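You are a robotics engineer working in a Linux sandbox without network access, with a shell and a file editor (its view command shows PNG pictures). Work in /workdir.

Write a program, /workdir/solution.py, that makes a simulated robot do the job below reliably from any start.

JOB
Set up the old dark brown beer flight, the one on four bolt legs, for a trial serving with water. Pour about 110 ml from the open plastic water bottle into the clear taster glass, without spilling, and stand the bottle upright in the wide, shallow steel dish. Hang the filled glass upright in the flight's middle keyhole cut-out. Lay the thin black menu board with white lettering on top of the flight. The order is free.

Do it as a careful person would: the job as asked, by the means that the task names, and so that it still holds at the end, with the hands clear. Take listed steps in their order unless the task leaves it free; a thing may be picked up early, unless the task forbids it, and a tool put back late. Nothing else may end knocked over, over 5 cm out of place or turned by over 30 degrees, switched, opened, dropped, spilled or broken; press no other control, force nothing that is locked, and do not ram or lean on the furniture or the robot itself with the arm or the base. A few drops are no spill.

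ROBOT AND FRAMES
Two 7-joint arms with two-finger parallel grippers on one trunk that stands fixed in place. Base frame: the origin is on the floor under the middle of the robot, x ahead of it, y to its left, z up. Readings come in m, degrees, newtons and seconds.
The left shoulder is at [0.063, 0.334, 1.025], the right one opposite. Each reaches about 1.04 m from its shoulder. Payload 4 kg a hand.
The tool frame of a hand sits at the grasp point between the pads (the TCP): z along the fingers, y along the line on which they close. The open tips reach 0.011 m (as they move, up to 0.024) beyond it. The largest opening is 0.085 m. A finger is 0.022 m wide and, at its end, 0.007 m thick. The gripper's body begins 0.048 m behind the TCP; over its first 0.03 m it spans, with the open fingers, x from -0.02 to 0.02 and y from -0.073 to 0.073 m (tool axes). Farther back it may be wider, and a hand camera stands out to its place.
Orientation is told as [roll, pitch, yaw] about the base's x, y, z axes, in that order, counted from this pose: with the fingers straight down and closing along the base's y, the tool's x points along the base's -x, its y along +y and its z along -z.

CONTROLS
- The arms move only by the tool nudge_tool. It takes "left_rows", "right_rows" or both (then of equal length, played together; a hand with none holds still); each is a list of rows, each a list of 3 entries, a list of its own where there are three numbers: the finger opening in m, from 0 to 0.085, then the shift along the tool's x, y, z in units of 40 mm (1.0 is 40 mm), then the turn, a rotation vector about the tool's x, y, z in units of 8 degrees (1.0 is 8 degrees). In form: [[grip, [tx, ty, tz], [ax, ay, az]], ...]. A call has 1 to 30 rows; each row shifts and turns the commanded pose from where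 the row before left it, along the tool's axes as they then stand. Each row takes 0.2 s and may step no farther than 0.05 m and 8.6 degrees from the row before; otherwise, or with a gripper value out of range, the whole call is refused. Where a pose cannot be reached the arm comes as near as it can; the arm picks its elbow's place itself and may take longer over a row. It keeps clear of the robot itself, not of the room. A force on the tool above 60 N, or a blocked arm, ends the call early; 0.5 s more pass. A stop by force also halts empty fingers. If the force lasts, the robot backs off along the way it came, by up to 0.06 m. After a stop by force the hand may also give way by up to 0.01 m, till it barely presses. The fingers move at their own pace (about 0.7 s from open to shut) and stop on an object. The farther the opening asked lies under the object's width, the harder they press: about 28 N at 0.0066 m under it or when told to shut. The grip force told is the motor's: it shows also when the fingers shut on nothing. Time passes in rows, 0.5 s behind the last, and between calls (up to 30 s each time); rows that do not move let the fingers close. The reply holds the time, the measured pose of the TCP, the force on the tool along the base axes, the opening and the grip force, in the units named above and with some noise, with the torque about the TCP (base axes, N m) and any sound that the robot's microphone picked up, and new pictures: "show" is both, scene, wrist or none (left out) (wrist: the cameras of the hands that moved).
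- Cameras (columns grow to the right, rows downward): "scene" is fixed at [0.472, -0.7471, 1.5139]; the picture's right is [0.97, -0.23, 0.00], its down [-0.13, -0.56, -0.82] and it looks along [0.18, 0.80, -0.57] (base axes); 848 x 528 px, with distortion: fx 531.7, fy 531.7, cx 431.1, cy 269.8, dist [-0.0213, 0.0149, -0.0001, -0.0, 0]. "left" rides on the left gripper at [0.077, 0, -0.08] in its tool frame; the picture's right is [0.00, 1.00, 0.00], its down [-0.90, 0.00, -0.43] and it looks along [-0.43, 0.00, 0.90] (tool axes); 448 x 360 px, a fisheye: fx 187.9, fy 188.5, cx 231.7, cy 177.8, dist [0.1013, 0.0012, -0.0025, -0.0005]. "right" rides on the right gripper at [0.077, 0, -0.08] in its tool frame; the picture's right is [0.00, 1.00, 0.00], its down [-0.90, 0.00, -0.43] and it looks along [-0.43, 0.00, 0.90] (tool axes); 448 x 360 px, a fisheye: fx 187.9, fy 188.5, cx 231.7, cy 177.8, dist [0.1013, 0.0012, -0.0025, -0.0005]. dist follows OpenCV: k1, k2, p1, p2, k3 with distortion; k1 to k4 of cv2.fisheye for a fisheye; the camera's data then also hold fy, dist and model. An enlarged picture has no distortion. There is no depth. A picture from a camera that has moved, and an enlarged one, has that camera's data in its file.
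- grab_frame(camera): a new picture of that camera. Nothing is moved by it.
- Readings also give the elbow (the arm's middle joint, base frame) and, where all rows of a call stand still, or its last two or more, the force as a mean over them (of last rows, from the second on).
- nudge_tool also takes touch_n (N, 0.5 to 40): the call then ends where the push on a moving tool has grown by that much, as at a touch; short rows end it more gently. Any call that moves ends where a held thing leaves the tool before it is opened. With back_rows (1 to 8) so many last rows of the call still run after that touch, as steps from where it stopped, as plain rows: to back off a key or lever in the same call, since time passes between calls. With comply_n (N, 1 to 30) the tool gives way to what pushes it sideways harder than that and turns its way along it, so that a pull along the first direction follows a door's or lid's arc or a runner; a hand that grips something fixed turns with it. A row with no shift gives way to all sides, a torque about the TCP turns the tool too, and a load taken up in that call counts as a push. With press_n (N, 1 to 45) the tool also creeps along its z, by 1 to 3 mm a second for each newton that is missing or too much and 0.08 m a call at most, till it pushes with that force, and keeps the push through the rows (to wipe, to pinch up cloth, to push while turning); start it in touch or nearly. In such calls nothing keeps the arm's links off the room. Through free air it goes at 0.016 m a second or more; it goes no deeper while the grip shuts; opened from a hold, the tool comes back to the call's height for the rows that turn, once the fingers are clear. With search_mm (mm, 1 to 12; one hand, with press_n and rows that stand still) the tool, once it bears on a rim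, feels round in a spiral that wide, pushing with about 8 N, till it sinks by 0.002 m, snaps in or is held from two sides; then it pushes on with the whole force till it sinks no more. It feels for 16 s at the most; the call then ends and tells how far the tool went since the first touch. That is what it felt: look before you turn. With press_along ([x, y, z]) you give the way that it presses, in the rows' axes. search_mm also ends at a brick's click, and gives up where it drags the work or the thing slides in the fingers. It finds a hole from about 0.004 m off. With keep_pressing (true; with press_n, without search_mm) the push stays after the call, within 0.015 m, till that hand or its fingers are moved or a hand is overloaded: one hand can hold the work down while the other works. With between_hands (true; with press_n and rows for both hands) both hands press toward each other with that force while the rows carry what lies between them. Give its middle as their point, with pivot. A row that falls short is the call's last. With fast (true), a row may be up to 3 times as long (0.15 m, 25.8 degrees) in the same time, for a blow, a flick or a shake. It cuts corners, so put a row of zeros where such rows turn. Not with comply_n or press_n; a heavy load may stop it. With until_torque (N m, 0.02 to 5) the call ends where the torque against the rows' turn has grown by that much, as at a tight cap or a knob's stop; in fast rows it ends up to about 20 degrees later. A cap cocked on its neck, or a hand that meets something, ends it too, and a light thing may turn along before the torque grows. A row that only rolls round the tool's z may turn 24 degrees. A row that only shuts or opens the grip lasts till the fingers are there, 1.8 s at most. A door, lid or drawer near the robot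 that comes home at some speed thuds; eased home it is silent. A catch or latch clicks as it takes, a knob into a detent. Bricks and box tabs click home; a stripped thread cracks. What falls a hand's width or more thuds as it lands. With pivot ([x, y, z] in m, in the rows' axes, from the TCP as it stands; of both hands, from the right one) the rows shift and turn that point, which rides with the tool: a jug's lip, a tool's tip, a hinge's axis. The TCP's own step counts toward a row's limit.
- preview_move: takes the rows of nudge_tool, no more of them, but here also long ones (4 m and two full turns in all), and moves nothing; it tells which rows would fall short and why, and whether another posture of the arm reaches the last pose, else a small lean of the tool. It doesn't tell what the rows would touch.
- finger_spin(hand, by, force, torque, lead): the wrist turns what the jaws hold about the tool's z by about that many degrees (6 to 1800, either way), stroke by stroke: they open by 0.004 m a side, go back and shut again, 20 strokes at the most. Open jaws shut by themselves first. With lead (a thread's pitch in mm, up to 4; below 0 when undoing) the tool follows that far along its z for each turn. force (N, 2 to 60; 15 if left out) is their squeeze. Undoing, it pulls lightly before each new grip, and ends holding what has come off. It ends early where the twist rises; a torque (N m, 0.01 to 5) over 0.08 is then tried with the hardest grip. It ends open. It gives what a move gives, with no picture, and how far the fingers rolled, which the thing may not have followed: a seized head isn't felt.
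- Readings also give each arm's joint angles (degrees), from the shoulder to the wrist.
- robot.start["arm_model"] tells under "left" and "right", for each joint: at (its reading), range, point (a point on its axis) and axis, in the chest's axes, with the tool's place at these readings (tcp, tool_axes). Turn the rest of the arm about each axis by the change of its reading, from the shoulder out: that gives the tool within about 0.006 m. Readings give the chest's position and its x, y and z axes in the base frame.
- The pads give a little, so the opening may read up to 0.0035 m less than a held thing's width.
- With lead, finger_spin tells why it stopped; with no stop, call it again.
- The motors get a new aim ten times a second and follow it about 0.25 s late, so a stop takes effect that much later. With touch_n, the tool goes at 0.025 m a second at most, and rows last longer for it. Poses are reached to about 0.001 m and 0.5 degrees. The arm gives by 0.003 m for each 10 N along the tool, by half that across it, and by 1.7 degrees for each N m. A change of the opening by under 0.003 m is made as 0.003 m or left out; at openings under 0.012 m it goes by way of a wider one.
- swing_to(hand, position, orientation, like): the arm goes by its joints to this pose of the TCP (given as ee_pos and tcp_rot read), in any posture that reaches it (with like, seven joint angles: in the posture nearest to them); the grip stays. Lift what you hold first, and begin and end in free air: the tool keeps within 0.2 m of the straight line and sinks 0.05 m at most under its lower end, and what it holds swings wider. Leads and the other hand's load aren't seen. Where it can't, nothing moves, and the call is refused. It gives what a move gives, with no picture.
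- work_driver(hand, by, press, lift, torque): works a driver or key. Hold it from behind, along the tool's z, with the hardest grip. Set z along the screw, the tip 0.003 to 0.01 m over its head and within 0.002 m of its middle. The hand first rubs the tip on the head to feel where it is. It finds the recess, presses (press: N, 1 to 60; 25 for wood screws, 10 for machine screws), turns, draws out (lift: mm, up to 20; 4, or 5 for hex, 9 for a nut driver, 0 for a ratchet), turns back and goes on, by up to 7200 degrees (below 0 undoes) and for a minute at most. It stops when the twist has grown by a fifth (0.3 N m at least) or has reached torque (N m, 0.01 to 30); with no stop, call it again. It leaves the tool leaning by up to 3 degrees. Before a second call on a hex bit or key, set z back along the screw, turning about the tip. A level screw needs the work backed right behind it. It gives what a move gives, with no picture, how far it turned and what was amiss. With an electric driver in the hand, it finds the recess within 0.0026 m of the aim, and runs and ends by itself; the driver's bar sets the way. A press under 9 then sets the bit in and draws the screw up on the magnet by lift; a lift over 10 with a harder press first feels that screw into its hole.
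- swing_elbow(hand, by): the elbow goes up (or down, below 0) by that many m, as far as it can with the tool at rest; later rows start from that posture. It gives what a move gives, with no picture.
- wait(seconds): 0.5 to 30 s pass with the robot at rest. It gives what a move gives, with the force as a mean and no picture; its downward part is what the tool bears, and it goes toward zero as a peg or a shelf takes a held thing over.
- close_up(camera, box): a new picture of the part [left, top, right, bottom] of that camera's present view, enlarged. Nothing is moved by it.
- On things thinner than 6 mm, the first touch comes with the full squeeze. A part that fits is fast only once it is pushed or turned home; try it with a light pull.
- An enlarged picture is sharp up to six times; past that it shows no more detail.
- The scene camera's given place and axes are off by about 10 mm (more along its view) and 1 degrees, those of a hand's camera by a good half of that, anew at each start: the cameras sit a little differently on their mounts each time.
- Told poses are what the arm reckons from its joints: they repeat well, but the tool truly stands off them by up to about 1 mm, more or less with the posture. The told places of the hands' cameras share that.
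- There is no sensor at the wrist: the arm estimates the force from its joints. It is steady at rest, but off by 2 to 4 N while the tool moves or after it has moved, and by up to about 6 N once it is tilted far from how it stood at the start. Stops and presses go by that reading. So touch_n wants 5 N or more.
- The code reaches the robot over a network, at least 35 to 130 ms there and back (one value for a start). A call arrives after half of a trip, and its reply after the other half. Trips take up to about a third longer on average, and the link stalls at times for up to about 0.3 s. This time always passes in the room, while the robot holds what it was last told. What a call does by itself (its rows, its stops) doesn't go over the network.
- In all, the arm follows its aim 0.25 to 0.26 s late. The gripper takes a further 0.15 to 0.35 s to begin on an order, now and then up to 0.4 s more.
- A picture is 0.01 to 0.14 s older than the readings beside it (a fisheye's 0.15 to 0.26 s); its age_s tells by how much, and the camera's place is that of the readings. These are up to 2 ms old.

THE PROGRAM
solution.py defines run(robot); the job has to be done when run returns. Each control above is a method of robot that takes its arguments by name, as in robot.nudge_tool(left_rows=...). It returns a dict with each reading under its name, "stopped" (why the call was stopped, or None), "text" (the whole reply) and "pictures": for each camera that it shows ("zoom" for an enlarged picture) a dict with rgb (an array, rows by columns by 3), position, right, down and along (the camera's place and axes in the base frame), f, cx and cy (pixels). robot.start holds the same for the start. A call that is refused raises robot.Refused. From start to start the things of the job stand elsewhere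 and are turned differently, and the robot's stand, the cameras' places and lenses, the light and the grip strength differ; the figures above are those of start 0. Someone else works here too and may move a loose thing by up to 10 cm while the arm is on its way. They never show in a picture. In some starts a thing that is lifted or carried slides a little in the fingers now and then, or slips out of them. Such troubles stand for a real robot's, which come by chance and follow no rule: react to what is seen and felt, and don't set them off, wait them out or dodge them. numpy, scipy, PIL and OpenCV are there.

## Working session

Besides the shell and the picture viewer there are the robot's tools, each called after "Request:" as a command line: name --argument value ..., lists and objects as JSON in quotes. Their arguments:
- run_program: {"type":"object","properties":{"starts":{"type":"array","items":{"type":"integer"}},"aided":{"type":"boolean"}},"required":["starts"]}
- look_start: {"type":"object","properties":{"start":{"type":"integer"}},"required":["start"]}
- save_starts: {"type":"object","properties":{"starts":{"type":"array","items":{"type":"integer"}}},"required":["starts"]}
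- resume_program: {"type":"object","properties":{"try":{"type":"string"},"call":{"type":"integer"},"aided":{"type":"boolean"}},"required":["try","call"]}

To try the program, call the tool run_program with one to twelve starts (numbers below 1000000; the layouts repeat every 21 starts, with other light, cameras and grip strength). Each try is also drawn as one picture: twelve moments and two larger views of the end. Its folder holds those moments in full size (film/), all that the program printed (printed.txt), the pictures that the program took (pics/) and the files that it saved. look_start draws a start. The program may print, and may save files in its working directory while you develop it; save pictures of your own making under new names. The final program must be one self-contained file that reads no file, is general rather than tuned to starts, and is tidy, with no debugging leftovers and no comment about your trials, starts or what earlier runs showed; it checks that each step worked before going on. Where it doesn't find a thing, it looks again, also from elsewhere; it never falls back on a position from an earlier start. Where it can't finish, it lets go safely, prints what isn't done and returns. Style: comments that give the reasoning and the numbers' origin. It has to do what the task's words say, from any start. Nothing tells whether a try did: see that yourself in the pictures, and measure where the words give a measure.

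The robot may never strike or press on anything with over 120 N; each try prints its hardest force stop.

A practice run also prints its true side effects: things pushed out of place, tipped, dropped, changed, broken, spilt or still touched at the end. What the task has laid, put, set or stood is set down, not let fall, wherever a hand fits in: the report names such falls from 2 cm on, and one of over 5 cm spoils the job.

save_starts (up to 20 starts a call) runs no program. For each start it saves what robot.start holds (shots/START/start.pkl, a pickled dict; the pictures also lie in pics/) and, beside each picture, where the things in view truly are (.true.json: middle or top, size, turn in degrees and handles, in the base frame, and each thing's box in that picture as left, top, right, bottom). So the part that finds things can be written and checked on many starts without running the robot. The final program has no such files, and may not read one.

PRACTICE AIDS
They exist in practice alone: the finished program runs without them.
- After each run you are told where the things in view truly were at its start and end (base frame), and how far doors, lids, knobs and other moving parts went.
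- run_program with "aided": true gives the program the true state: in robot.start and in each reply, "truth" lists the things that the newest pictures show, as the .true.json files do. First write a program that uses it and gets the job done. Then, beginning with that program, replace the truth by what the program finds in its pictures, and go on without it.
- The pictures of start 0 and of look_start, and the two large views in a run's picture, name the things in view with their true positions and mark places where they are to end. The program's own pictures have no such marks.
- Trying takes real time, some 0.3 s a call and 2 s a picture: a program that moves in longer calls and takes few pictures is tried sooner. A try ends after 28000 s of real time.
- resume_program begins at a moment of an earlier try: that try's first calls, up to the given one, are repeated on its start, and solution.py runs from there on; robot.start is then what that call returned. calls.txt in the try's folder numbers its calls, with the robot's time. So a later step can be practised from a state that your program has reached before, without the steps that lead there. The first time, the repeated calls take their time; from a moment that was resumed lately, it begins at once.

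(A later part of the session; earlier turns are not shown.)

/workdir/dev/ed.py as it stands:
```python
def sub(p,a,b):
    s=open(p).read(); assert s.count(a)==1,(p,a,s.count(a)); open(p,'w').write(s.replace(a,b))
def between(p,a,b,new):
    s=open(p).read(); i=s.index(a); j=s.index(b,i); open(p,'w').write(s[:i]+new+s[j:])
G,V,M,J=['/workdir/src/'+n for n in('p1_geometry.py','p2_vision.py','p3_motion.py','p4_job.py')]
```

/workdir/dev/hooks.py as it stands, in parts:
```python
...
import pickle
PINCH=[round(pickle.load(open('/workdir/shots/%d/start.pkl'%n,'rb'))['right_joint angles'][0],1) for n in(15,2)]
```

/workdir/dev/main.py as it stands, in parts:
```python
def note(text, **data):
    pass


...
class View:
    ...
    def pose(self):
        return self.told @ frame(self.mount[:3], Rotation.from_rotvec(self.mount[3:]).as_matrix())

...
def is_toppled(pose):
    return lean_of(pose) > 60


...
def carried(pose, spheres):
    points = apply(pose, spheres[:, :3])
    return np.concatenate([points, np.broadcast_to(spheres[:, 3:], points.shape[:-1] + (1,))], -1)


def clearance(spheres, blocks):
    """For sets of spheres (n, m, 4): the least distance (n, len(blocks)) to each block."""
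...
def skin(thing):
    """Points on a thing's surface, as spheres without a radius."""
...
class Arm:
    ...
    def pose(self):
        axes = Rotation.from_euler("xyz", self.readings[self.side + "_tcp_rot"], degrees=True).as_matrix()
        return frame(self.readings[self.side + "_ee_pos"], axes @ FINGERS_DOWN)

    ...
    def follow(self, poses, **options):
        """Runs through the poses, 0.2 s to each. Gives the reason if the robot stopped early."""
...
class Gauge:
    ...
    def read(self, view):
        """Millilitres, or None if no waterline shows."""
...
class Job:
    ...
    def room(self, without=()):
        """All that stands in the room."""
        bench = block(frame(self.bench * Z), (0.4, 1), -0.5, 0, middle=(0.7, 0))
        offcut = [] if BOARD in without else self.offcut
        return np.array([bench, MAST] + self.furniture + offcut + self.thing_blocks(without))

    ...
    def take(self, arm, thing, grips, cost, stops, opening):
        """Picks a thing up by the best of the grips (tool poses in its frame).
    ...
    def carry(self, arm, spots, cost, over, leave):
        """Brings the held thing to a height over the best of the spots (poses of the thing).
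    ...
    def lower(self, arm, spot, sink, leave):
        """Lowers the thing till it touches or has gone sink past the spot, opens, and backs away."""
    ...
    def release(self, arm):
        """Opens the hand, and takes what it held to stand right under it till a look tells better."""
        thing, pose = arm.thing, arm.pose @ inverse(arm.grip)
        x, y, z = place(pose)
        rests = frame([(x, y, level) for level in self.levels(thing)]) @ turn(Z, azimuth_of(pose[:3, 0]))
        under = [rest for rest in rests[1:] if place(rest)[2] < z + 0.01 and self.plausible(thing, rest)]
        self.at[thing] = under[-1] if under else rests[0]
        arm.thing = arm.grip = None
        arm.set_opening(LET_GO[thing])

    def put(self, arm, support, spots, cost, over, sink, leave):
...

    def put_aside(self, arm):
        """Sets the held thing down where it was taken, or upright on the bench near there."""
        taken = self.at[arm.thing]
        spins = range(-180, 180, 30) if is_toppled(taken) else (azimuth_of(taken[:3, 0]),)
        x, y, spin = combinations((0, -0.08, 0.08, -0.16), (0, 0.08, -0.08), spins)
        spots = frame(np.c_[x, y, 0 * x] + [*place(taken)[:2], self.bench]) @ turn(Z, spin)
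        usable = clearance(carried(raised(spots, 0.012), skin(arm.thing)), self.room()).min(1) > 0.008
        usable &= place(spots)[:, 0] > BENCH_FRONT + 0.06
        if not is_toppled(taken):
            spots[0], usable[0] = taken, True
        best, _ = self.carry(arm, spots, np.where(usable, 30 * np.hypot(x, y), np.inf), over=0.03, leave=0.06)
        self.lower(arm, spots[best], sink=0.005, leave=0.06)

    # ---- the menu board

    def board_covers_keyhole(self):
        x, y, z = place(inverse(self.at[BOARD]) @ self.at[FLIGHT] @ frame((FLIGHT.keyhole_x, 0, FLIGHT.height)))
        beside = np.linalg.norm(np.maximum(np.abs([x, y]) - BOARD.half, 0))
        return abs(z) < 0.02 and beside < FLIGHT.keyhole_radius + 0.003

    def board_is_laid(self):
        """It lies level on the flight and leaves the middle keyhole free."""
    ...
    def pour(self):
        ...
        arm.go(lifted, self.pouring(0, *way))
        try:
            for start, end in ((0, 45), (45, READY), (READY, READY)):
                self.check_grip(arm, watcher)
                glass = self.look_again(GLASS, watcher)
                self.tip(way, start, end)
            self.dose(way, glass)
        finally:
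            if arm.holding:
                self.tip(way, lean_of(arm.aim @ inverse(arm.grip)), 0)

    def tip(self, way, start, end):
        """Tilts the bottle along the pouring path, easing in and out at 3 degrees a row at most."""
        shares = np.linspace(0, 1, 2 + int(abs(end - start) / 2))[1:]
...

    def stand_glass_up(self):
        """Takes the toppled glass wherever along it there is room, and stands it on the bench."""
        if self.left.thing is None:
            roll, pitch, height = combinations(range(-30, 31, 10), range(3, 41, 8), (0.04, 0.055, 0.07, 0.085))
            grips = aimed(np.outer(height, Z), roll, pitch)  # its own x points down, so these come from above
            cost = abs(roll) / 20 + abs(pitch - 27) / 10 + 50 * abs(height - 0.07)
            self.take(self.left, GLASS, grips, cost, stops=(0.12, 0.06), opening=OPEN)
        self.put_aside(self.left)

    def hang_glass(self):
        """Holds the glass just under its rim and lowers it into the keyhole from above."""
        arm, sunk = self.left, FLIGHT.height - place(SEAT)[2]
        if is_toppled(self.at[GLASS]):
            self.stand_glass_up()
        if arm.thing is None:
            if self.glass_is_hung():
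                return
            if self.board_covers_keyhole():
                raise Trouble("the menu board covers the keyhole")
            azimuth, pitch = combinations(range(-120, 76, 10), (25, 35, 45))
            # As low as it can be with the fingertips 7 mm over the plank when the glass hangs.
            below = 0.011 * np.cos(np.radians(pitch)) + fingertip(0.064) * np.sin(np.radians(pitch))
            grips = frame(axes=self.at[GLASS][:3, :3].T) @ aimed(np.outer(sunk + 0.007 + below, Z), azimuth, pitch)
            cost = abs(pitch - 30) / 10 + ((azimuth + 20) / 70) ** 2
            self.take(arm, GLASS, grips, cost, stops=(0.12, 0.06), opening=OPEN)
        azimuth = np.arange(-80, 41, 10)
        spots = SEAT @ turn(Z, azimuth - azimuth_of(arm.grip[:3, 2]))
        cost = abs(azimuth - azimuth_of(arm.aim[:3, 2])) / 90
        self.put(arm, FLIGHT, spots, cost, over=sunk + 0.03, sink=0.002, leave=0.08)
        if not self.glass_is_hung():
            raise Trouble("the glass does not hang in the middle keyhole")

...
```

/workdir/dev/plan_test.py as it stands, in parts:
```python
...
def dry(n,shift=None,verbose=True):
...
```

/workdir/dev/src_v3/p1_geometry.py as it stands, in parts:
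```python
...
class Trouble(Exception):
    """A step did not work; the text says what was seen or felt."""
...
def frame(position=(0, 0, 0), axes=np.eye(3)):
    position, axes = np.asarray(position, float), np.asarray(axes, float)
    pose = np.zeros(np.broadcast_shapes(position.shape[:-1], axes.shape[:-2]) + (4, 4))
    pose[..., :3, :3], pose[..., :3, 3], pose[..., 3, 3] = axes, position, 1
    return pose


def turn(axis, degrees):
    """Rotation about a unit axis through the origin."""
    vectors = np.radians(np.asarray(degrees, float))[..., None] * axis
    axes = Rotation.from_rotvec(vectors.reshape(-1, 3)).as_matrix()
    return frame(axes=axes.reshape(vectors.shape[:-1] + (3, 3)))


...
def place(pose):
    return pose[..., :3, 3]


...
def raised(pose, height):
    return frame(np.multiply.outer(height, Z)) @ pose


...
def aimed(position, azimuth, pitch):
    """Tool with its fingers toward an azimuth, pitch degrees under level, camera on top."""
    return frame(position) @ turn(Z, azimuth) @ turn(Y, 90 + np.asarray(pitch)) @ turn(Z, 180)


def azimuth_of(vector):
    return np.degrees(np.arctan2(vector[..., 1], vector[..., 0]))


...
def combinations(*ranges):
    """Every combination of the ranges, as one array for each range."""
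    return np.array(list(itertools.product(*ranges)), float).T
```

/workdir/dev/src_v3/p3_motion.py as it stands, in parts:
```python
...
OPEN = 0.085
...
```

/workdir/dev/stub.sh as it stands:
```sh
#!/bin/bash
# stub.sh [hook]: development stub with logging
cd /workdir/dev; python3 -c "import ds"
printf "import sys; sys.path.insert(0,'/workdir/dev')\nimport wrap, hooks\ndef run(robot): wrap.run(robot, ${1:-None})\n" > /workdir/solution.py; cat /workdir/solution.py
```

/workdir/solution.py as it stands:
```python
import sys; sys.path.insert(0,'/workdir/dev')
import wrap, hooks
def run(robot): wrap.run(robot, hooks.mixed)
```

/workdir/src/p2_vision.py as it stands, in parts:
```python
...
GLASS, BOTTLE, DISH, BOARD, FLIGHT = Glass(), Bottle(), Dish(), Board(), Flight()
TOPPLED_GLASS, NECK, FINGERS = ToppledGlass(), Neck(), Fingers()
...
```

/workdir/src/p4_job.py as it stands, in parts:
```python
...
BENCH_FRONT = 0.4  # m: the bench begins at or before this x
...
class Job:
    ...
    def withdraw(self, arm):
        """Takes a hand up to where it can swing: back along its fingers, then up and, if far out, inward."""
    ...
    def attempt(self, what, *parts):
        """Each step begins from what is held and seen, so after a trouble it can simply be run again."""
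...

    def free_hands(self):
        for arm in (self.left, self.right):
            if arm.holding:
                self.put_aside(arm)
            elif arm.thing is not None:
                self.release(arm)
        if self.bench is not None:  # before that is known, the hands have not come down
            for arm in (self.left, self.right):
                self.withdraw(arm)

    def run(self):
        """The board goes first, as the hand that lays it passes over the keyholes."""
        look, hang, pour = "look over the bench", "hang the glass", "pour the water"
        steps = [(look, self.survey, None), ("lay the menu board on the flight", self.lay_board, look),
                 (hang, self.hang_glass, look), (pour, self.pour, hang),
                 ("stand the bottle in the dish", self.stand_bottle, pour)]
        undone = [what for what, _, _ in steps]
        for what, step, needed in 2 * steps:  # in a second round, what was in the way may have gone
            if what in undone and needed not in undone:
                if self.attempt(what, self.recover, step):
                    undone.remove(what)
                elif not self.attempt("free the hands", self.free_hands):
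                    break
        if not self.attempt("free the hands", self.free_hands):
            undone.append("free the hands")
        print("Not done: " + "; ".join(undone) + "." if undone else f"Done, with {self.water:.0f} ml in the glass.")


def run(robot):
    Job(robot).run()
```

Request:
run_program --starts '[13,14,5,8,3,15,2]' --aided true

```text
start 13: the program ran to its end; ended at 252 s after 111 calls; force stops 0; side effects: none; picture: runs/033_start13/film.png
truly, at the start (base frame, m): water bottle middle [0.769, -0.117, 0.966], turned 104.0 degrees; taster glass middle [0.49, 0.013, 0.913], turned 24.0 degrees; steel parts dish middle [0.534, -0.153, 0.881], turned -100.0 degrees; old beer flight second keyhole top [0.752, 0.15, 0.906], turned -90.0 degrees; menu board middle [0.55, 0.23, 0.881], turned -90.0 degrees; old beer flight middle [0.783, 0.15, 0.959], turned -90.0 degrees; cherry offcut middle [0.55, 0.23, 0.87], turned -90.0 degrees; lid middle [0.5, -0.38, 0.866], turned -90.0 degrees; grimy carriage bolt middle [0.727, 0.284, 0.917], turned -90.0 degrees
truly, at the end (base frame, m): water bottle middle [0.769, -0.117, 0.966], turned 104.0 degrees; taster glass middle [0.751, 0.149, 0.963], turned -93.0 degrees; steel parts dish middle [0.533, -0.154, 0.881], turned -99.0 degrees; old beer flight second keyhole top [0.751, 0.149, 0.906], turned -90.0 degrees; menu board middle [0.55, 0.23, 0.881], turned -90.0 degrees; old beer flight middle [0.783, 0.15, 0.959], turned -90.0 degrees; small-headed carriage bolt middle [0.725, 0.017, 0.917], turned -90.0 degrees; grimy carriage bolt middle [0.727, 0.284, 0.917], turned -90.0 degrees; grimy carriage bolt middle [0.841, 0.025, 0.917], turned -90.0 degrees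; grimy carriage bolt middle [0.843, 0.282, 0.917], turned -90.0 degrees; cherry offcut middle [0.55, 0.23, 0.87], turned -90.0 degrees; first toolbox latch middle [0.956, 0.212, 0.958], turned to -0.0 degrees (shut 0.0, open 80.0); lid middle [0.5, -0.38, 0.866], turned -90.0 degrees; second toolbox latch middle [0.956, -0.022, 0.958], turned to -0.0 degrees (shut 0.0, open 80.0); toolbox handle middle [1.052, 0.095, 1.021], turned to -0.0 degrees (shut 0.0, open 90.0); sandpaper strip middle [0.913, 0.008, 0.86], its own corners [[0.907, 0.069, 0.86], [0.88, -0.043, 0.86], [0.918, -0.052, 0.861], [0.946, 0.059, 0.86]], 100% lying open
truly, parts that move: first toolbox latch turns from 0 (shut) to 80 (open) degrees: -0 at the start, -0 to -0 on the way, -0 at the end; second toolbox latch turns from 0 (shut) to 80 (open) degrees: -0 at the start, -0 to -0 on the way, -0 at the end; toolbox handle turns from 0 (shut) to 90 (open) degrees: -0 at the start, -0 to -0 on the way, -0 at the end; top tool drawer slides from 0 (shut) to 360 (open) mm: 0 at the start, 0 to 0 on the way, 0 at the end; toolbox lid turns from 0 (shut) to 100 (open) degrees: -0 at the start, -0 to -0 on the way, -0 at the end
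Trouble while trying to hang the glass: hook.
Done, with 0 ml in the glass.

start 14: the program ran to its end; ended at 202 s after 95 calls; force stops 0; side effects: glass tipped; glass is still touched; picture: runs/033_start14/film.png
truly, at the start (base frame, m): water bottle middle [0.764, -0.024, 0.966], turned 177.0 degrees; taster glass middle [0.504, 0.041, 0.913], turned 138.0 degrees; steel parts dish middle [0.537, -0.151, 0.881], turned -120.0 degrees; old beer flight second keyhole top [0.752, 0.2, 0.906], turned -90.0 degrees; menu board middle [0.55, 0.28, 0.881], turned -90.0 degrees; old beer flight middle [0.783, 0.2, 0.959], turned -90.0 degrees; lid middle [0.5, -0.33, 0.866], turned -90.0 degrees; cherry offcut middle [0.55, 0.28, 0.87], turned -90.0 degrees
truly, at the end (base frame, m): water bottle middle [0.764, -0.024, 0.966], turned 177.0 degrees; taster glass middle [0.591, 0.049, 0.915], turned 86.0 degrees; steel parts dish middle [0.537, -0.151, 0.881], turned -120.0 degrees; old beer flight second keyhole top [0.752, 0.2, 0.906], turned -90.0 degrees; menu board middle [0.55, 0.28, 0.881], turned -90.0 degrees; old beer flight middle [0.783, 0.2, 0.959], turned -90.0 degrees; small-headed carriage bolt middle [0.725, 0.067, 0.917], turned -90.0 degrees; top tool drawer middle [0.602, 0.169, 0.713], slid to 0.0 (shut 0.0, open 0.36); cherry offcut middle [0.55, 0.28, 0.87], turned -90.0 degrees; grimy carriage bolt middle [0.841, 0.075, 0.917], turned -90.0 degrees; grimy carriage bolt middle [0.727, 0.334, 0.917], turned -90.0 degrees; sandpaper strip middle [0.913, 0.058, 0.86], its own corners [[0.907, 0.119, 0.86], [0.88, 0.007, 0.86], [0.919, -0.002, 0.861], [0.946, 0.109, 0.86]], 100% lying open; lid middle [0.5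, -0.33, 0.866], turned -90.0 degrees; thin walnut strip middle [0.943, 0.095, 0.863], turned -91.0 degrees; second toolbox latch middle [0.956, 0.028, 0.958], turned to -0.0 degrees (shut 0.0, open 80.0); grimy carriage bolt middle [0.843, 0.333, 0.917], turned -90.0 degrees
truly, parts that move: second toolbox latch turns from 0 (shut) to 80 (open) degrees: -0 at the start, -0 to -0 on the way, -0 at the end; first toolbox latch turns from 0 (shut) to 80 (open) degrees: -0 at the start, -0 to -0 on the way, -0 at the end; top tool drawer slides from 0 (shut) to 360 (open) mm: 0 at the start, 0 to 0 on the way, 0 at the end
lear way to put the glass down.
Trouble while trying to hang the glass: there is no clear way to put the glass down.
Trouble while trying to hang the glass: there is no clear way to put the glass down.
Trouble while trying to hang the glass: there is no clear way to put the glass down.
Trouble while trying to hang the glass: there is no clear way to put the glass down.
Trouble while trying to free the hands: there is no clear way to put the glass down.
Trouble while trying to free the hands: there is no clear way to put the glass down.
Trouble while trying to free the hands: there is no clear way to put the glass down.
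Trouble while trying to free the hands: there is no clear way to put the glass down.
Trouble while trying to free the hands: there is no clear way to put the glass down.
Trouble while trying to free the hands: there is no clear way to put the glass down.
Trouble while trying to free the hands: there is no clear way to put the glass down.
Trouble while trying to free the hands: there is no clear way to put the glass down.
Trouble while trying to free the hands: there is no clear way to put the glass down.
Trouble while trying to free the hands: there is no clear way to put the glass down.
Trouble while trying to free the hands: there is no clear way to put the glass down.
Trouble while trying to free the hands: there is no clear way to put the glass down.
Trouble while trying to free the hands: there is no clear way to put the glass down.
Trouble while trying to free the hands: there is no clear way to put the glass down.
Trouble while trying to free the hands: there is no clear way to put the glass down.
Trouble while trying to free the hands: there is no clear way to put the glass down.
Trouble while trying to free the hands: there is no clear way to put the glass down.
Trouble while trying to free the hands: there is no clear way to put the glass down.
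Trouble while trying to free the hands: there is no clear way to put the glass down.
Trouble while trying to free the hands: there is no clear way to put the glass down.
Trouble while trying to free the hands: there is no clear way to put the glass down.
Trouble while trying to free the hands: there is no clear way to put the glass down.
Trouble while trying to free the hands: there is no clear way to put the glass down.
Trouble while trying to free the hands: there is no clear way to put the glass down.
Not done: hang the glass; pour the water; stand the bottle in the dish; free the hands.

start 5: the program ran to its end; ended at 274 s after 131 calls; force stops 0; side effects: none; picture: runs/033_start5/film.png
truly, at the start (base frame, m): water bottle middle [0.81, -0.154, 0.966], turned -122.0 degrees; taster glass middle [0.505, -0.049, 0.913], turned 2.0 degrees; steel parts dish middle [0.479, -0.265, 0.881], turned 108.0 degrees; old beer flight second keyhole top [0.752, 0.1, 0.906], turned -90.0 degrees; menu board middle [0.55, 0.18, 0.881], turned -90.0 degrees; old beer flight middle [0.783, 0.1, 0.959], turned -90.0 degrees; cherry offcut middle [0.55, 0.18, 0.87], turned -90.0 degrees; work light button middle [0.66, 0.418, 1.153], slid to -0.0 (shut 0.0, open 0.002); lid middle [0.5, -0.43, 0.866], turned -90.0 degrees
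truly, at the end (base frame, m): water bottle middle [0.81, -0.154, 0.966], turned -122.0 degrees; taster glass middle [0.75, 0.099, 0.962], turned 107.0 degrees; steel parts dish middle [0.479, -0.265, 0.881], turned 108.0 degrees; old beer flight second keyhole top [0.751, 0.1, 0.906], turned -90.0 degrees; menu board middle [0.55, 0.18, 0.881], turned -90.0 degrees; old beer flight middle [0.783, 0.1, 0.959], turned -90.0 degrees; small-headed carriage bolt middle [0.725, -0.033, 0.917], turned -90.0 degrees; grimy carriage bolt middle [0.727, 0.234, 0.917], turned -90.0 degrees; grimy carriage bolt middle [0.841, -0.025, 0.917], turned -90.0 degrees; grimy carriage bolt middle [0.842, 0.233, 0.917], turned -90.0 degrees; cherry offcut middle [0.55, 0.18, 0.87], turned -90.0 degrees; first toolbox latch middle [0.956, 0.162, 0.958], turned to -0.0 degrees (shut 0.0, open 80.0); lid middle [0.5, -0.43, 0.866], turned -90.0 degrees; second toolbox latch middle [0.956, -0.072, 0.958], turned to -0.0 degrees (shut 0.0, open 80.0); toolbox handle middle [1.052, 0.045, 1.021], turned to -0.0 degrees (shut 0.0, open 90.0); sandpaper strip middle [0.913, -0.041, 0.86], its own corners [[0.907, 0.019, 0.86], [0.88, -0.092, 0.86], [0.919, -0.102, 0.861], [0.946, 0.01, 0.86]], 100% lying open
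truly, parts that move: work light button slides from 0 (shut) to 2 (open) mm: -0 at the start, -0 to -0 on the way, -0 at the end; first toolbox latch turns from 0 (shut) to 80 (open) degrees: -0 at the start, -0 to -0 on the way, -0 at the end; second toolbox latch turns from 0 (shut) to 80 (open) degrees: -0 at the start, -0 to -0 on the way, -0 at the end; toolbox handle turns from 0 (shut) to 90 (open) degrees: -0 at the start, -0 to -0 on the way, -0 at the end; top tool drawer slides from 0 (shut) to 360 (open) mm: 0 at the start, 0 to 0 on the way, 0 at the end; middle tool drawer slides from 0 (shut) to 360 (open) mm: 0 at the start, 0 to 0 on the way, 0 at the end
Trouble while trying to hang the glass: the glass is no longer where it was.
Trouble while trying to hang the glass: hook.
Done, with 0 ml in the glass.

start 8: the program ran to its end; ended at 231 s after 108 calls; force stops 0; side effects: none; picture: runs/033_start8/film.png
truly, at the start (base frame, m): water bottle middle [0.802, -0.058, 0.966], turned 57.0 degrees; taster glass middle [0.523, 0.046, 0.913], turned 142.0 degrees; steel parts dish middle [0.611, -0.124, 0.881], turned 20.0 degrees; old beer flight second keyhole top [0.802, 0.15, 0.906], turned -90.0 degrees; menu board middle [0.6, 0.23, 0.881], turned -90.0 degrees; old beer flight middle [0.833, 0.15, 0.959], turned -90.0 degrees; cherry offcut middle [0.6, 0.23, 0.87], turned -90.0 degrees; lid middle [0.55, -0.38, 0.866], turned -90.0 degrees
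truly, at the end (base frame, m): water bottle middle [0.802, -0.058, 0.966], turned 57.0 degrees; taster glass middle [0.801, 0.15, 0.96], turned 154.0 degrees; steel parts dish middle [0.611, -0.124, 0.881], turned 20.0 degrees; old beer flight second keyhole top [0.801, 0.15, 0.906], turned -90.0 degrees; menu board middle [0.6, 0.23, 0.881], turned -90.0 degrees; old beer flight middle [0.833, 0.15, 0.959], turned -90.0 degrees; grimy carriage bolt middle [0.777, 0.284, 0.917], turned -90.0 degrees; grimy carriage bolt middle [0.893, 0.283, 0.917], turned -90.0 degrees; small-headed carriage bolt middle [0.775, 0.017, 0.917], turned -90.0 degrees; grimy carriage bolt middle [0.891, 0.025, 0.917], turned -90.0 degrees; first toolbox latch middle [1.006, 0.211, 0.958], turned to -0.0 degrees (shut 0.0, open 80.0); cherry offcut middle [0.6, 0.23, 0.87], turned -90.0 degrees; lid middle [0.55, -0.38, 0.866], turned -90.0 degrees; second toolbox latch middle [1.006, -0.022, 0.958], turned to -0.0 degrees (shut 0.0, open 80.0); thin walnut strip middle [0.993, 0.045, 0.863], turned -91.0 degrees; sandpaper strip middle [0.963, 0.008, 0.86], its own corners [[0.957, 0.069, 0.86], [0.93, -0.043, 0.86], [0.968, -0.052, 0.861], [0.996, 0.059, 0.86]], 100% lying open
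truly, parts that move: first toolbox latch turns from 0 (shut) to 80 (open) degrees: -0 at the start, -0 to -0 on the way, -0 at the end; second toolbox latch turns from 0 (shut) to 80 (open) degrees: -0 at the start, -0 to -0 on the way, -0 at the end; top tool drawer slides from 0 (shut) to 360 (open) mm: 0 at the start, 0 to 0 on the way, 0 at the end; middle tool drawer slides from 0 (shut) to 360 (open) mm: 0 at the start, 0 to 0 on the way, 0 at the end; toolbox lid turns from 0 (shut) to 100 (open) degrees: -0 at the start, -0 to -0 on the way, -0 at the end; toolbox handle turns from 0 (shut) to 90 (open) degrees: -0 at the start, -0 to -0 on the way, -0 at the end
Trouble while trying to hang the glass: hook.
Done, with 0 ml in the glass.

start 3: the program ran to its end; ended at 434 s after 194 calls; force stops 0; side effects: glass tipped; picture: runs/033_start3/film.png
truly, at the start (base frame, m): water bottle middle [0.693, -0.116, 0.966], turned 135.0 degrees; taster glass middle [0.562, -0.024, 0.913], turned 34.0 degrees; steel parts dish middle [0.466, -0.237, 0.881], turned 27.0 degrees; old beer flight second keyhole top [0.752, 0.1, 0.906], turned -90.0 degrees; menu board middle [0.55, 0.18, 0.881], turned -90.0 degrees; old beer flight middle [0.783, 0.1, 0.959], turned -90.0 degrees; cherry offcut middle [0.55, 0.18, 0.87], turned -90.0 degrees; work light button middle [0.66, 0.418, 1.153], slid to -0.0 (shut 0.0, open 0.002)
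truly, at the end (base frame, m): water bottle middle [0.693, -0.116, 0.966], turned 135.0 degrees; taster glass middle [0.632, -0.046, 0.887], turned 70.0 degrees; steel parts dish middle [0.466, -0.237, 0.881], turned 27.0 degrees; old beer flight second keyhole top [0.752, 0.1, 0.906], turned -90.0 degrees; menu board middle [0.55, 0.18, 0.881], turned -90.0 degrees; old beer flight middle [0.783, 0.1, 0.959], turned -90.0 degrees; cherry offcut middle [0.55, 0.18, 0.87], turned -90.0 degrees; lid middle [0.5, -0.43, 0.866], turned -90.0 degrees; grimy carriage bolt middle [0.727, 0.235, 0.917], turned -90.0 degrees; small-headed carriage bolt middle [0.725, -0.033, 0.917], turned -90.0 degrees; oak flight board middle [0.78, -0.4, 0.975], turned -90.0 degrees
truly, parts that move: work light button slides from 0 (shut) to 2 (open) mm: -0 at the start, -0 to -0 on the way, -0 at the end; first toolbox latch turns from 0 (shut) to 80 (open) degrees: -0 at the start, -0 to -0 on the way, -0 at the end; second toolbox latch turns from 0 (shut) to 80 (open) degrees: -0 at the start, -0 to -0 on the way, -0 at the end; top tool drawer slides from 0 (shut) to 360 (open) mm: 0 at the start, 0 to 0 on the way, 0 at the end
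Trouble while trying to hang the glass: hook.
Trouble while trying to hang the glass: there is no clear way to take the glass.
Trouble while trying to hang the glass: there is no clear way to take the glass.
Trouble while trying to hang the glass: there is no clear way to take the glass.
Trouble while trying to hang the glass: there is no clear way to take the glass.
Trouble while trying to hang the glass: there is no clear way to take the glass.
Trouble while trying to hang the glass: there is no clear way to take the glass.
Trouble while trying to hang the glass: there is no clear way to take the glass.
Trouble while trying to hang the glass: there is no clear way to take the glass.
Trouble while trying to hang the glass: there is no clear way to take the glass.
Trouble while trying to hang the glass: there is no clear way to take the glass.
Trouble while trying to hang the glass: there is no clear way to take the glass.
Trouble while trying to hang the glass: there is no clear way to take the glass.
Trouble while trying to hang the glass: there is no clear way to take the glass.
Trouble while trying to hang the glass: there is no clear way to take the glass.
Trouble while trying to hang the glass: there is no clear way to take the glass.
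Trouble while trying to hang the glass: there is no clear way to take the glass.
Trouble while trying to hang the glass: there is no clear way to take the glass.
Trouble while trying to hang the glass: there is no clear way to take the glass.
Trouble while trying to hang the glass: there is no clear way to take the glass.
Trouble while trying to hang the glass: there is no clear way to take the glass.
Trouble while trying to hang the glass: there is no clear way to take the glass.
Trouble while trying to hang the glass: there is no clear way to take the glass.
Trouble while trying to hang the glass: there is no clear way to take the glass.
Not done: hang the glass; pour the water; stand the bottle in the dish.

start 15: the program ran to its end; ended at 193 s after 87 calls; force stops 0; side effects: none; picture: runs/033_start15/film.png
truly, at the start (base frame, m): water bottle middle [0.682, -0.069, 0.966], turned 143.0 degrees; taster glass middle [0.634, 0.091, 0.913], turned 77.0 degrees; steel parts dish middle [0.453, -0.035, 0.881], turned 80.0 degrees; old beer flight second keyhole top [0.752, 0.2, 0.906], turned -90.0 degrees; menu board middle [0.55, 0.28, 0.881], turned -90.0 degrees; old beer flight middle [0.783, 0.2, 0.959], turned -90.0 degrees; cherry offcut middle [0.55, 0.28, 0.87], turned -90.0 degrees; lid middle [0.5, -0.33, 0.866], turned -90.0 degrees
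truly, at the end (base frame, m): water bottle middle [0.682, -0.069, 0.966], turned 143.0 degrees; taster glass middle [0.634, 0.091, 0.913], turned 77.0 degrees; steel parts dish middle [0.453, -0.035, 0.881], turned 80.0 degrees; old beer flight second keyhole top [0.752, 0.2, 0.906], turned -90.0 degrees; menu board middle [0.825, 0.198, 0.97], turned -89.0 degrees; old beer flight middle [0.783, 0.2, 0.959], turned -90.0 degrees; grimy carriage bolt middle [0.727, 0.334, 0.917], turned -90.0 degrees; grimy carriage bolt middle [0.843, 0.333, 0.917], turned -90.0 degrees; first toolbox latch middle [0.956, 0.262, 0.958], turned to -0.0 degrees (shut 0.0, open 80.0); small-headed carriage bolt middle [0.725, 0.067, 0.917], turned -90.0 degrees; grimy carriage bolt middle [0.841, 0.075, 0.917], turned -90.0 degrees; cherry offcut middle [0.55, 0.28, 0.87], turned -90.0 degrees; lid middle [0.5, -0.33, 0.866], turned -90.0 degrees; toolbox handle middle [1.052, 0.145, 1.021], turned to -0.0 degrees (shut 0.0, open 90.0); second toolbox latch middle [0.956, 0.028, 0.958], turned to -0.0 degrees (shut 0.0, open 80.0); toolbox lid middle [1.064, 0.145, 0.988], turned to -0.0 degrees (shut 0.0, open 100.0)
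truly, parts that move: second toolbox latch turns from 0 (shut) to 80 (open) degrees: -0 at the start, -0 to -0 on the way, -0 at the end; first toolbox latch turns from 0 (shut) to 80 (open) degrees: -0 at the start, -0 to -0 on the way, -0 at the end; top tool drawer slides from 0 (shut) to 360 (open) mm: 0 at the start, 0 to 0 on the way, 0 at the end; middle tool drawer slides from 0 (shut) to 360 (open) mm: 0 at the start, 0 to 0 on the way, 0 at the end; toolbox handle turns from 0 (shut) to 90 (open) degrees: -0 at the start, -0 to -0 on the way, -0 at the end; toolbox lid turns from 0 (shut) to 100 (open) degrees: -0 at the start, -0 to -0 on the way, -0 at the end
Trouble while trying to lay the menu board on the flight: hook.
Done, with 0 ml in the glass.

start 2: the program ran to its end; ended at 216 s after 107 calls; force stops 0; side effects: none; picture: runs/033_start2/film.png
truly, at the start (base frame, m): water bottle middle [0.813, -0.141, 0.966], turned 91.0 degrees; taster glass middle [0.485, 0.066, 0.913], turned -23.0 degrees; steel parts dish middle [0.518, -0.195, 0.881], turned -113.0 degrees; old beer flight second keyhole top [0.802, 0.1, 0.906], turned -90.0 degrees; menu board middle [0.6, 0.18, 0.881], turned -90.0 degrees; old beer flight middle [0.833, 0.1, 0.959], turned -90.0 degrees; cherry offcut middle [0.6, 0.18, 0.87], turned -90.0 degrees
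truly, at the end (base frame, m): water bottle middle [0.813, -0.141, 0.966], turned 91.0 degrees; taster glass middle [0.485, 0.066, 0.913], turned -23.0 degrees; steel parts dish middle [0.518, -0.195, 0.881], turned -113.0 degrees; old beer flight second keyhole top [0.802, 0.1, 0.906], turned -90.0 degrees; menu board middle [0.872, 0.094, 0.97], turned -90.0 degrees; old beer flight middle [0.833, 0.1, 0.959], turned -90.0 degrees; grimy carriage bolt middle [0.777, 0.234, 0.917], turned -90.0 degrees; grimy carriage bolt middle [0.893, 0.233, 0.917], turned -90.0 degrees; work light button middle [0.71, 0.418, 1.153], slid to -0.0 (shut 0.0, open 0.002); small-headed carriage bolt middle [0.775, -0.033, 0.917], turned -90.0 degrees; first toolbox latch middle [1.006, 0.161, 0.958], turned to -0.0 degrees (shut 0.0, open 80.0); grimy carriage bolt middle [0.891, -0.025, 0.917], turned -90.0 degrees; cherry offcut middle [0.6, 0.18, 0.87], turned -90.0 degrees; toolbox handle middle [1.102, 0.045, 1.021], turned to -0.0 degrees (shut 0.0, open 90.0); second toolbox latch middle [1.006, -0.072, 0.958], turned to -0.0 degrees (shut 0.0, open 80.0); lid middle [0.55, -0.43, 0.866], turned -90.0 degrees
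truly, parts that move: work light button slides from 0 (shut) to 2 (open) mm: -0 at the start, -0 to -0 on the way, -0 at the end; first toolbox latch turns from 0 (shut) to 80 (open) degrees: -0 at the start, -0 to -0 on the way, -0 at the end; second toolbox latch turns from 0 (shut) to 80 (open) degrees: -0 at the start, -0 to -0 on the way, -0 at the end; top tool drawer slides from 0 (shut) to 360 (open) mm: 0 at the start, 0 to 0 on the way, 0 at the end; middle tool drawer slides from 0 (shut) to 360 (open) mm: 0 at the start, 0 to 0 on the way, 0 at the end; toolbox lid turns from 0 (shut) to 100 (open) degrees: -0 at the start, -0 to -0 on the way, -0 at the end; toolbox handle turns from 0 (shut) to 90 (open) degrees: -0 at the start, -0 to -0 on the way, -0 at the end
Trouble while trying to lay the menu board on the flight: hook.
Trouble while trying to lay the menu board on the flight: the menu board is no longer where it was.
Done, with 0 ml in the glass.
```

```bash
cd /workdir; sed -n '/HOOK toppled/,$p' runs/033_start14/log.txt | grep -v swing | head -30; echo; sed -n '/HOOK toppled/,$p' runs/033_start3/log.txt | grep -v swing | head -10;  echo; sed -n '/HOOK toppled/,$p' runs/033_start13/log.txt | grep -v swing | head -50
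```

```text
c42 106.8 HOOK toppled toward -17
c42 106.8 Trouble while trying to hang the glass: hook.
c44 110.6 look for the glass: 65 of 117, cost 0.5
c48 114.6 look for the glass: 65 of 117, cost 1.6
c54 126.5 look for the glass: 65 of 117, cost 3.9
c58 130.9 [8] detect glass at 0.879: 0.68 / 0.29 pos [0.5248 0.0504 0.8789] err [-1.5 -0.1 -2. ] tilt 83
c58 130.9 take the glass: 39 of 280, cost 6.9
c58 130.9 grip az -7 pitch 86 joints [ 30.  16.  -0.  65.   1.  95. -23.]
c62 143.5 [9] detect glass at 0.879: 0.89 / 0.41 pos [0.5255 0.051  0.8789] err [-0.8  0.7 -2. ] tilt 83
c62 143.5 again glass 0.89 moved 0.9 lift 0.0
c65 145.9 [10] detect glass at 0.879: 0.78 / 0.37 pos [0.5241 0.0503 0.8789] err [-2.   0.9 -2. ] tilt 83
c65 145.9 again glass 0.78 moved 1.5 lift 0.0
c67 149.8 width 0.0570 force 23.8
c68 151.6 grip check width 0.0492
c68 151.6 put the glass down: 88 of 1296, cost 9.4
c68 151.6 put spot 7 level 0.25 swerve 0.00 az 30 lean 0
c69 154.7 STOPPED nudge_tool: stopped in row 4 (left hand): the held thing left the tool; the commanded pose is now the measured one
c69 154.7 Trouble while trying to hang the glass: the left arm stopped: stopped in row 4 (left hand): the held thing left the tool; the commanded pose is now the measured one.
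c71 159.1 look for the glass: 66 of 117, cost 0.5
c75 163.1 look for the glass: 66 of 117, cost 1.5
c81 175.7 look for the glass: 66 of 117, cost 1.7
c85 180.7 [11] detect glass at 0.879: 0.69 / 0.31 pos [0.5389 0.0534 0.8789] err [-1.1  0.6 -2. ] tilt 83
c85 180.7 take the glass: 25 of 280, cost 7.9
c85 180.7 grip az -73 pitch 79 joints [ 22.  34.   0.  37.  -8. 102. -20.]
c89 193.9 [12] detect glass at 0.879: 0.80 / 0.39 pos [0.5379 0.053  0.8789] err [-2.1  0.2 -2. ] tilt 83
c89 193.9 again glass 0.80 moved 1.1 lift 0.0
c92 196.3 [13] detect glass at 0.879: 0.75 / 0.56 pos [0.5378 0.0538 0.8789] err [-2.3 -0.7 -2. ] tilt 83
c92 196.3 again glass 0.75 moved 0.8 lift 0.0
c94 200.2 width 0.0536 force 24.2
c95 202.0 grip check width 0.0536

c42 105.4 HOOK toppled toward -12
c42 105.4 Trouble while trying to hang the glass: hook.
c44 109.1 look for the glass: 62 of 117, cost 0.5
c48 113.2 look for the glass: 62 of 117, cost 1.4
c54 124.5 look for the glass: 62 of 117, cost 2.6
c58 129.1 [8] detect glass at 0.882: 0.65 / 0.29 pos [ 0.5789 -0.0317  0.8821] err [-2.6  1.3  1.2] tilt 83
c58 129.1 take the glass: 0 of 280, cost inf
c58 129.1 Trouble while trying to hang the glass: there is no clear way to take the glass.
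c58 129.1 take the glass: 0 of 280, cost inf
c58 129.1 Trouble while trying to hang the glass: there is no clear way to take the glass.

c42 110.0 HOOK toppled toward 44
c42 110.0 Trouble while trying to hang the glass: hook.
c44 114.5 look for the glass: 66 of 117, cost 1.7
c50 125.7 look for the glass: 65 of 117, cost 1.6
c56 138.2 look for the glass: 66 of 117, cost 3.8
c62 151.2 [8] detect glass at 0.880: 0.62 / 0.25 pos [ 0.556  -0.0677  0.8799] err [-0.1  0.2 -1. ] tilt 84
c62 151.2 take the glass: 9 of 280, cost 9.9
c62 151.2 grip az -64 pitch 79 joints [ 30.  24.  -0.  54.  -6.  93. -36.]
c66 161.6 [9] detect glass at 0.880: 0.62 / 0.37 pos [ 0.5563 -0.0665  0.8799] err [ 0.3  0.2 -1. ] tilt 84
c66 161.6 again glass 0.62 moved 1.3 lift 0.0
c69 164.2 [10] detect glass at 0.880: 0.72 / 0.36 pos [ 0.555  -0.0674  0.8799] err [-1.1 -0.2 -1. ] tilt 84
c69 164.2 again glass 0.72 moved 1.6 lift 0.0
c71 168.1 width 0.0596 force 26.8
c72 170.0 grip check width 0.0596
c72 170.0 put the glass down: 28 of 1296, cost 11.4
c72 170.0 put spot 77 level 0.14 swerve 0.00 az -40 lean 0
c76 185.5 down: aim -0.0050 real 0.0004 force [-1.4, 2.3, 5.4]
c76 185.5 grip check width 0.0596
c79 193.0 take the glass: 76 of 120, cost 1.1
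c79 193.0 grip az -0 pitch 25 joints [  65.   21.   -0.   91.   73.   59. -102.]
c85 204.6 [11] detect glass at 0.859: 0.82 / 0.17 pos [ 0.6346 -0.0674  0.859 ] err [-0.4  0.6 -1.5] tilt 0
c85 204.6 again glass 0.89 moved 2.3 lift 1.0
c88 207.3 [12] detect glass at 0.859: 0.76 / 0.23 pos [ 0.6348 -0.0674  0.859 ] err [-0.2  0.6 -1.5] tilt 0
c88 207.3 again glass 0.78 moved 0.4 lift 1.0
c90 211.4 width 0.0640 force 26.4
c91 213.2 grip check width 0.0640
c91 213.2 put the glass down: 57 of 117, cost 2.2
c91 213.2 put spot 8 level 0.14 swerve 0.00 az 0 lean 0
c92 220.1 watch the flight: 16 of 117, cost 0.1
c92 220.1 watch the flight: 16 of 117, cost 4.4
c92 220.1 route cost 0.0; watch az 80 pitch 30 at [ 0.74 -0.11  1.17] cost 1.4
c96 227.2 [13] detect flight at 0.859: 0.62 / 0.37 pos [0.7814 0.1494 0.859 ] err [-1.6 -0.6 -1. ] tilt 0
c96 227.2 again flight 0.62 moved 1.1 lift -0.0
c99 229.5 glass score 0.68
c99 229.5 [14] in hand glass shift [1.9 0.  0.6] turn 0.4 width 0.0640 pos [0.752  0.1498 0.9993] err [-0.3  0.7 -0.2] tilt 0
c103 234.9 glass score 0.62
c103 234.9 [15] in hand glass shift [-0.  -0.5 -0.1] turn 0.4 width 0.0640 pos [0.7499 0.1489 0.9234] err [-0.5  0.2 -0.1] tilt 1
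c105 239.7 STOPPED nudge_tool: stopped in row 13 (left hand): the force on the tool changed by as much as was asked; the commanded pose now lies on the row's line, as far along as the tool got
c105 239.7 down: aim 0.0027 real 0.0027 force [1.0, 1.6, 0.7]
c105 239.7 grip check width 0.0640
c109 244.8 [16] detect glass at 0.908: 0.62 / 0.00 pos [0.7516 0.1494 0.908 ] err [ 0.6  0.4 -2.5] tilt 1
c109 244.8 again glass 0.79 moved 1.2 lift 3.0
c109 244.8 park the hand: 8 of 18, cost 0.6
c111 252.3 Done, with 0 ml in the glass.
c111 252.3 end cpu 82
```

```bash
cd /workdir/dev; cat > e72.py <<'EOF'
from ed import *
between(J,"    def put_aside(self, arm):","    # ---- the menu board",'''    def put_aside(self, arm):
        """Sets the held thing down where it was taken, or on the bench near there."""
        taken = self.at[arm.thing]
        rests, cost = turn(Z, [azimuth_of(taken[:3, 0])]), np.zeros(1)
        if is_toppled(taken):  # upright if the grip allows that; else crosswise in the open, for a better grip
            rests = np.r_[turn(Z, np.arange(-180, 180, 30)), turn(Z, [-90, 90]) @ TOPPLED_GLASS.rest]
            cost = np.r_[np.zeros(12), 20, 20]
        x, y, rest = combinations((0, -0.08, 0.08, -0.16), (0, 0.08, -0.08), range(len(rests)))
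        spots = frame(np.c_[x, y, 0 * x] + [*place(taken)[:2], self.bench]) @ rests[rest.astype(int)]
        usable = clearance(carried(raised(spots, 0.012), skin(arm.thing)), self.room()).min(1) > 0.008
        usable &= place(spots)[:, 0] > BENCH_FRONT + 0.06
        cost = np.where(usable, cost[rest.astype(int)] + 30 * np.hypot(x, y), np.inf)
        spots, cost = np.r_[spots, taken[None]], np.r_[cost, 40 if is_toppled(taken) else -1]
        best, _ = self.carry(arm, spots, cost, over=0.03, leave=0.06)
        self.lower(arm, spots[best], sink=0.005, leave=0.06)

''')
sub(J,'''        self.at[thing] = under[-1] if under else rests[0]
''','''        self.at[thing] = under[-1] if under else rests[0]
        if thing is GLASS and is_toppled(pose):
            self.at[thing] = frame((x, y, self.bench)) @ turn(Z, azimuth_of(pose[:3, 2])) @ TOPPLED_GLASS.rest
''')
between(J,"    def stand_glass_up(self):","    def hang_glass(self):",'''    def stand_glass_up(self):
        """Takes the toppled glass wherever along it there is room, and stands it on the bench."""
        if self.left.thing is None:
            roll, pitch, height = combinations(range(-30, 31, 15), range(-37, 41, 8), (0.04, 0.06, 0.08))
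            grips = aimed(np.outer(height, Z), roll, pitch)  # its own x points down, so these come from above
            wrist = height + 0.3 * np.sin(np.radians(pitch))  # its height over the bench once the glass stands
            cost = abs(roll) / 15 + 50 * abs(height - 0.07) + 12 * (wrist < 0.12)
            self.take(self.left, GLASS, grips, cost, stops=(0.12, 0.06), opening=OPEN)
        self.put_aside(self.left)
        if is_toppled(self.at[GLASS]):
            raise Trouble("the glass still lies on its side")

''')
sub(J,'''            if arm.holding:
                self.put_aside(arm)
            elif arm.thing is not None:
                self.release(arm)
''','''            if arm.holding and not (last_resort and self.retries > 2):
                self.put_aside(arm)
            elif arm.thing is not None:
                if arm.holding:  # no clear place was found: straight down, till it rests on something
                    arm.follow(raised(arm.aim, -np.arange(0, place(arm.aim)[2] - self.bench, 0.003)), touch_n=10)
                self.release(arm)
''')
EOF
python3 e72.py; grep -n "def turn" -A6 ../src/p1_geometry.py; grep -n "def raised" -A6 ../src/p1_geometry.py
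```

```text
29:def turn(axis, degrees):
30-    """Rotation about a unit axis through the origin."""
31-    vectors = np.radians(np.asarray(degrees, float))[..., None] * axis
32-    axes = Rotation.from_rotvec(vectors.reshape(-1, 3)).as_matrix()
33-    return frame(axes=axes.reshape(vectors.shape[:-1] + (3, 3)))
34-
35-
52:def raised(pose, height):
53-    return frame(np.multiply.outer(height, Z)) @ pose
54-
55-
56-def backed(tool, distance):
57-    """The tool drawn back along its fingers."""
58-    return tool @ frame(np.multiply.outer(distance, -Z))
```

```bash
cd /workdir/dev; cat > e73.py <<'EOF'
from ed import *
between(J,"    def free_hands(self):","def run(robot):",'''    def free_hands(self):
        for arm in (self.left, self.right):
            if arm.holding:
                self.put_aside(arm)
            elif arm.thing is not None:
                self.release(arm)
        if self.bench is not None:  # before that is known, the hands have not come down
            for arm in (self.left, self.right):
                self.withdraw(arm)

    def let_go(self):
        """The last resort where no clear place is found: straight down, till the thing rests on something."""
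        for arm in (self.left, self.right):
            if arm.holding:
                arm.follow(raised(arm.aim, -np.arange(0, place(arm.aim)[2] - self.bench, 0.003)), touch_n=10)
                self.release(arm)

    def end_step(self):
        return self.attempt("free the hands", self.free_hands) or self.attempt("let go", self.let_go, self.free_hands)

    def run(self):
        """The board goes first, as the hand that lays it passes over the keyholes."""
        look, hang, pour = "look over the bench", "hang the glass", "pour the water"
        steps = [(look, self.survey, None), ("lay the menu board on the flight", self.lay_board, look),
                 (hang, self.hang_glass, look), (pour, self.pour, hang),
                 ("stand the bottle in the dish", self.stand_bottle, pour)]
        undone = [what for what, _, _ in steps]
        for what, step, needed in 2 * steps:  # in a second round, what was in the way may have gone
            if what in undone and needed not in undone:
                if self.attempt(what, self.recover, step):
                    undone.remove(what)
                elif not self.end_step():
                    break
        if not self.end_step():
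            undone.append("free the hands")
        print("Not done: " + "; ".join(undone) + "." if undone else f"Done, with {self.water:.0f} ml in the glass.")


''')
EOF
python3 e73.py; sed -i 's/end_step/get_clear/g' ../src/p4_job.py
cat > l5.py <<'EOF'
from plan_test import *
oh=Job.hang_glass
def hg(self):
    for self.retries in range(4):
        try: return oh(self)
        except Trouble as e:
            main.note('put: T %s'%e)
            if self.retries==3: raise
Job.hang_glass=hg
for n,foot,mid in[(13,(.5469,-.0675),(.598,-.059)),(14,(.5973,.1008),(.642,.07)),(14,(.5378,.0538),(.591,.049)),(3,(.5789,-.0317),(.632,-.046)),(5,(.5188,-.1469),(.569,-.166))]:
    def shift(job):
        job.pour=job.stand_bottle=lambda:None
        az=azimuth_of(np.r_[np.subtract(mid,foot),0])
        job.at[GLASS]=frame((*foot,.86))@turn(Z,az)@TOPPLED_GLASS.rest
    res,out,t,job=dry(n,shift)
    i=[k for k,o in enumerate(out) if o.startswith('take the glass')]
    print(n,res,'%.0fs'%t,' | '.join(o for o in out[i[0]:] if o.startswith(('take','put','grip'))) if i else '',flush=True)
EOF
python3 l5.py
```

```text
13 ok 7s take the glass: 35 of 300, cost 16.0 | grip az 9 pitch 62 joints [ 49.  37.   0.  38.  23.  90. -55.] | put the glass down: 30 of 1521, cost 24.2 | put spot 55 level 0.14 swerve 0.00 az 90 lean 83 | put: T the glass still lies on its side | put: T the left arm stopped: short | take the glass: 97 of 300, cost 0.6 | grip az -90 pitch 86 joints [  35.   27.    0.   48.   -4.  102. -126.] | put the glass down: 90 of 1521, cost 4.1 | put spot 7 level 0.14 swerve 0.00 az 30 lean 0 | take the glass: 79 of 120, cost 0.8 | grip az 20 pitch 35 joints [  81.   30.   -0.   67.   54.   95. -103.] | put the glass down: 86 of 117, cost 2.0 | put spot 10 level 0.14 swerve 0.00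 az 20 lean 0
14 ok 8s take the glass: 82 of 300, cost 13.5 | grip az -35 pitch 62 joints [19. 19.  0. 68. -8. 67. 17.] | put the glass down: 39 of 1521, cost 21.8 | put spot 12 level 0.14 swerve 0.00 az -90 lean 83 | put: T the glass still lies on its side | take the glass: 107 of 300, cost 4.2 | grip az 17 pitch 75 joints [ 39.  37.  -0.  33.  13. 101.  53.] | put the glass down: 155 of 1521, cost 0.8 | put spot 3 level 0.07 swerve 0.00 az -75 lean 0 | take the glass: 84 of 120, cost 1.1 | grip az -60 pitch 35 joints [-12.   9.  -0.  98. -59.  66.  95.] | put the glass down: 65 of 117, cost 2.3 | put spot 5 level 0.14 swerve 0.00 az -30 lean 0
14 ok 8s take the glass: 99 of 300, cost 13.1 | grip az -5 pitch 70 joints [ 33.  26.   0.  53.   9.  83. -28.] | put the glass down: 68 of 1521, cost 21.0 | put spot 12 level 0.07 swerve 0.00 az -90 lean 83 | put: T the glass still lies on its side | take the glass: 118 of 300, cost 3.9 | grip az 90 pitch 86 joints [ 39.  24.   0.  54.   3. 105.  51.] | put the glass down: 116 of 1521, cost 0.8 | put spot 3 level 0.07 swerve 0.00 az -90 lean 0 | take the glass: 90 of 120, cost 1.2 | grip az -60 pitch 35 joints [ -6.   1.  -0. 108. -60.  60.  92.] | put the glass down: 75 of 117, cost 2.3 | put spot 5 level 0.14 swerve 0.00 az -30 lean 0
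3 FAIL there is no clear way to take the glass 7s take the glass: 57 of 300, cost 13.8 | grip az -15 pitch 54 joints [ 43.  20.   0.  70.  18.  59. -33.] | put the glass down: 36 of 1521, cost 23.1 | put spot 12 level 0.25 swerve 0.00 az -90 lean 83 | put: T the glass still lies on its side | take the glass: 82 of 300, cost 7.3 | grip az 17 pitch 75 joints [51. 25. -0. 53. 14. 96. 39.] | put the glass down: 104 of 1521, cost 3.0 | put spot 7 level 0.14 swerve 0.00 az 45 lean 0 | put: T the left arm stopped: short | take the glass: 0 of 120, cost inf | put: T there is no clear way to take the glass | take the glass: 0 of 120, cost inf | put: T there is no clear way to take the glass
5 ok 8s take the glass: 32 of 300, cost 16.4 | grip az -21 pitch 62 joints [ 51.  37.   0.  38.  14.  81. -30.] | put the glass down: 25 of 1521, cost 23.4 | put spot 27 level 0.07 swerve 0.00 az 90 lean 83 | put: T the glass still lies on its side | put: T the left arm stopped: short | take the glass: 18 of 300, cost 14.5 | grip az -57 pitch 65 joints [  22.   -8.    1.   96.  -15.   72. -104.] | put the glass down: 255 of 1521, cost 0.9 | put spot 7 level 0.14 swerve 0.00 az 15 lean 0 | take the glass: 90 of 120, cost 0.8 | grip az 10 pitch 25 joints [  81.   25.    0.   85.   66.   82. -108.] | put the glass down: 66 of 117, cost 2.2 | put spot 9 level 0.14 swerve 0.00 az 10 lean 0
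```

```bash
cd /workdir/dev; cat > e74.py <<'EOF'
from ed import *
between(J,"        usable = clearance(carried(raised(spots, 0.012)","        spots, cost = np.r_[spots, taken[None]]",'''        spare = clearance(carried(spots, skin(arm.thing)), self.room()[1:]).min(1)  # from all but the bench
        cost = cost[rest.astype(int)] + 30 * np.hypot(x, y) + 150 * np.maximum(0.06 - spare, 0)
        cost[(spare < 0.008) | (place(spots)[:, 0] < BENCH_FRONT + 0.06)] = np.inf
''')
s=open('hooks.py').read()
s=s.replace("for n in(15,2)]","for n in(15,15)]")
open('hooks.py','w').write(s)
EOF
python3 e74.py; python3 l5.py | cut -c1-30; ./stub.sh hooks.topple_glass
```

```text
13 ok 8s take the glass: 35 of
14 ok 8s take the glass: 82 of
14 ok 7s take the glass: 99 of
3 FAIL there is no clear way t
5 FAIL the glass still lies on
import sys; sys.path.insert(0,'/workdir/dev')
import wrap, hooks
def run(robot): wrap.run(robot, hooks.topple_glass)
```

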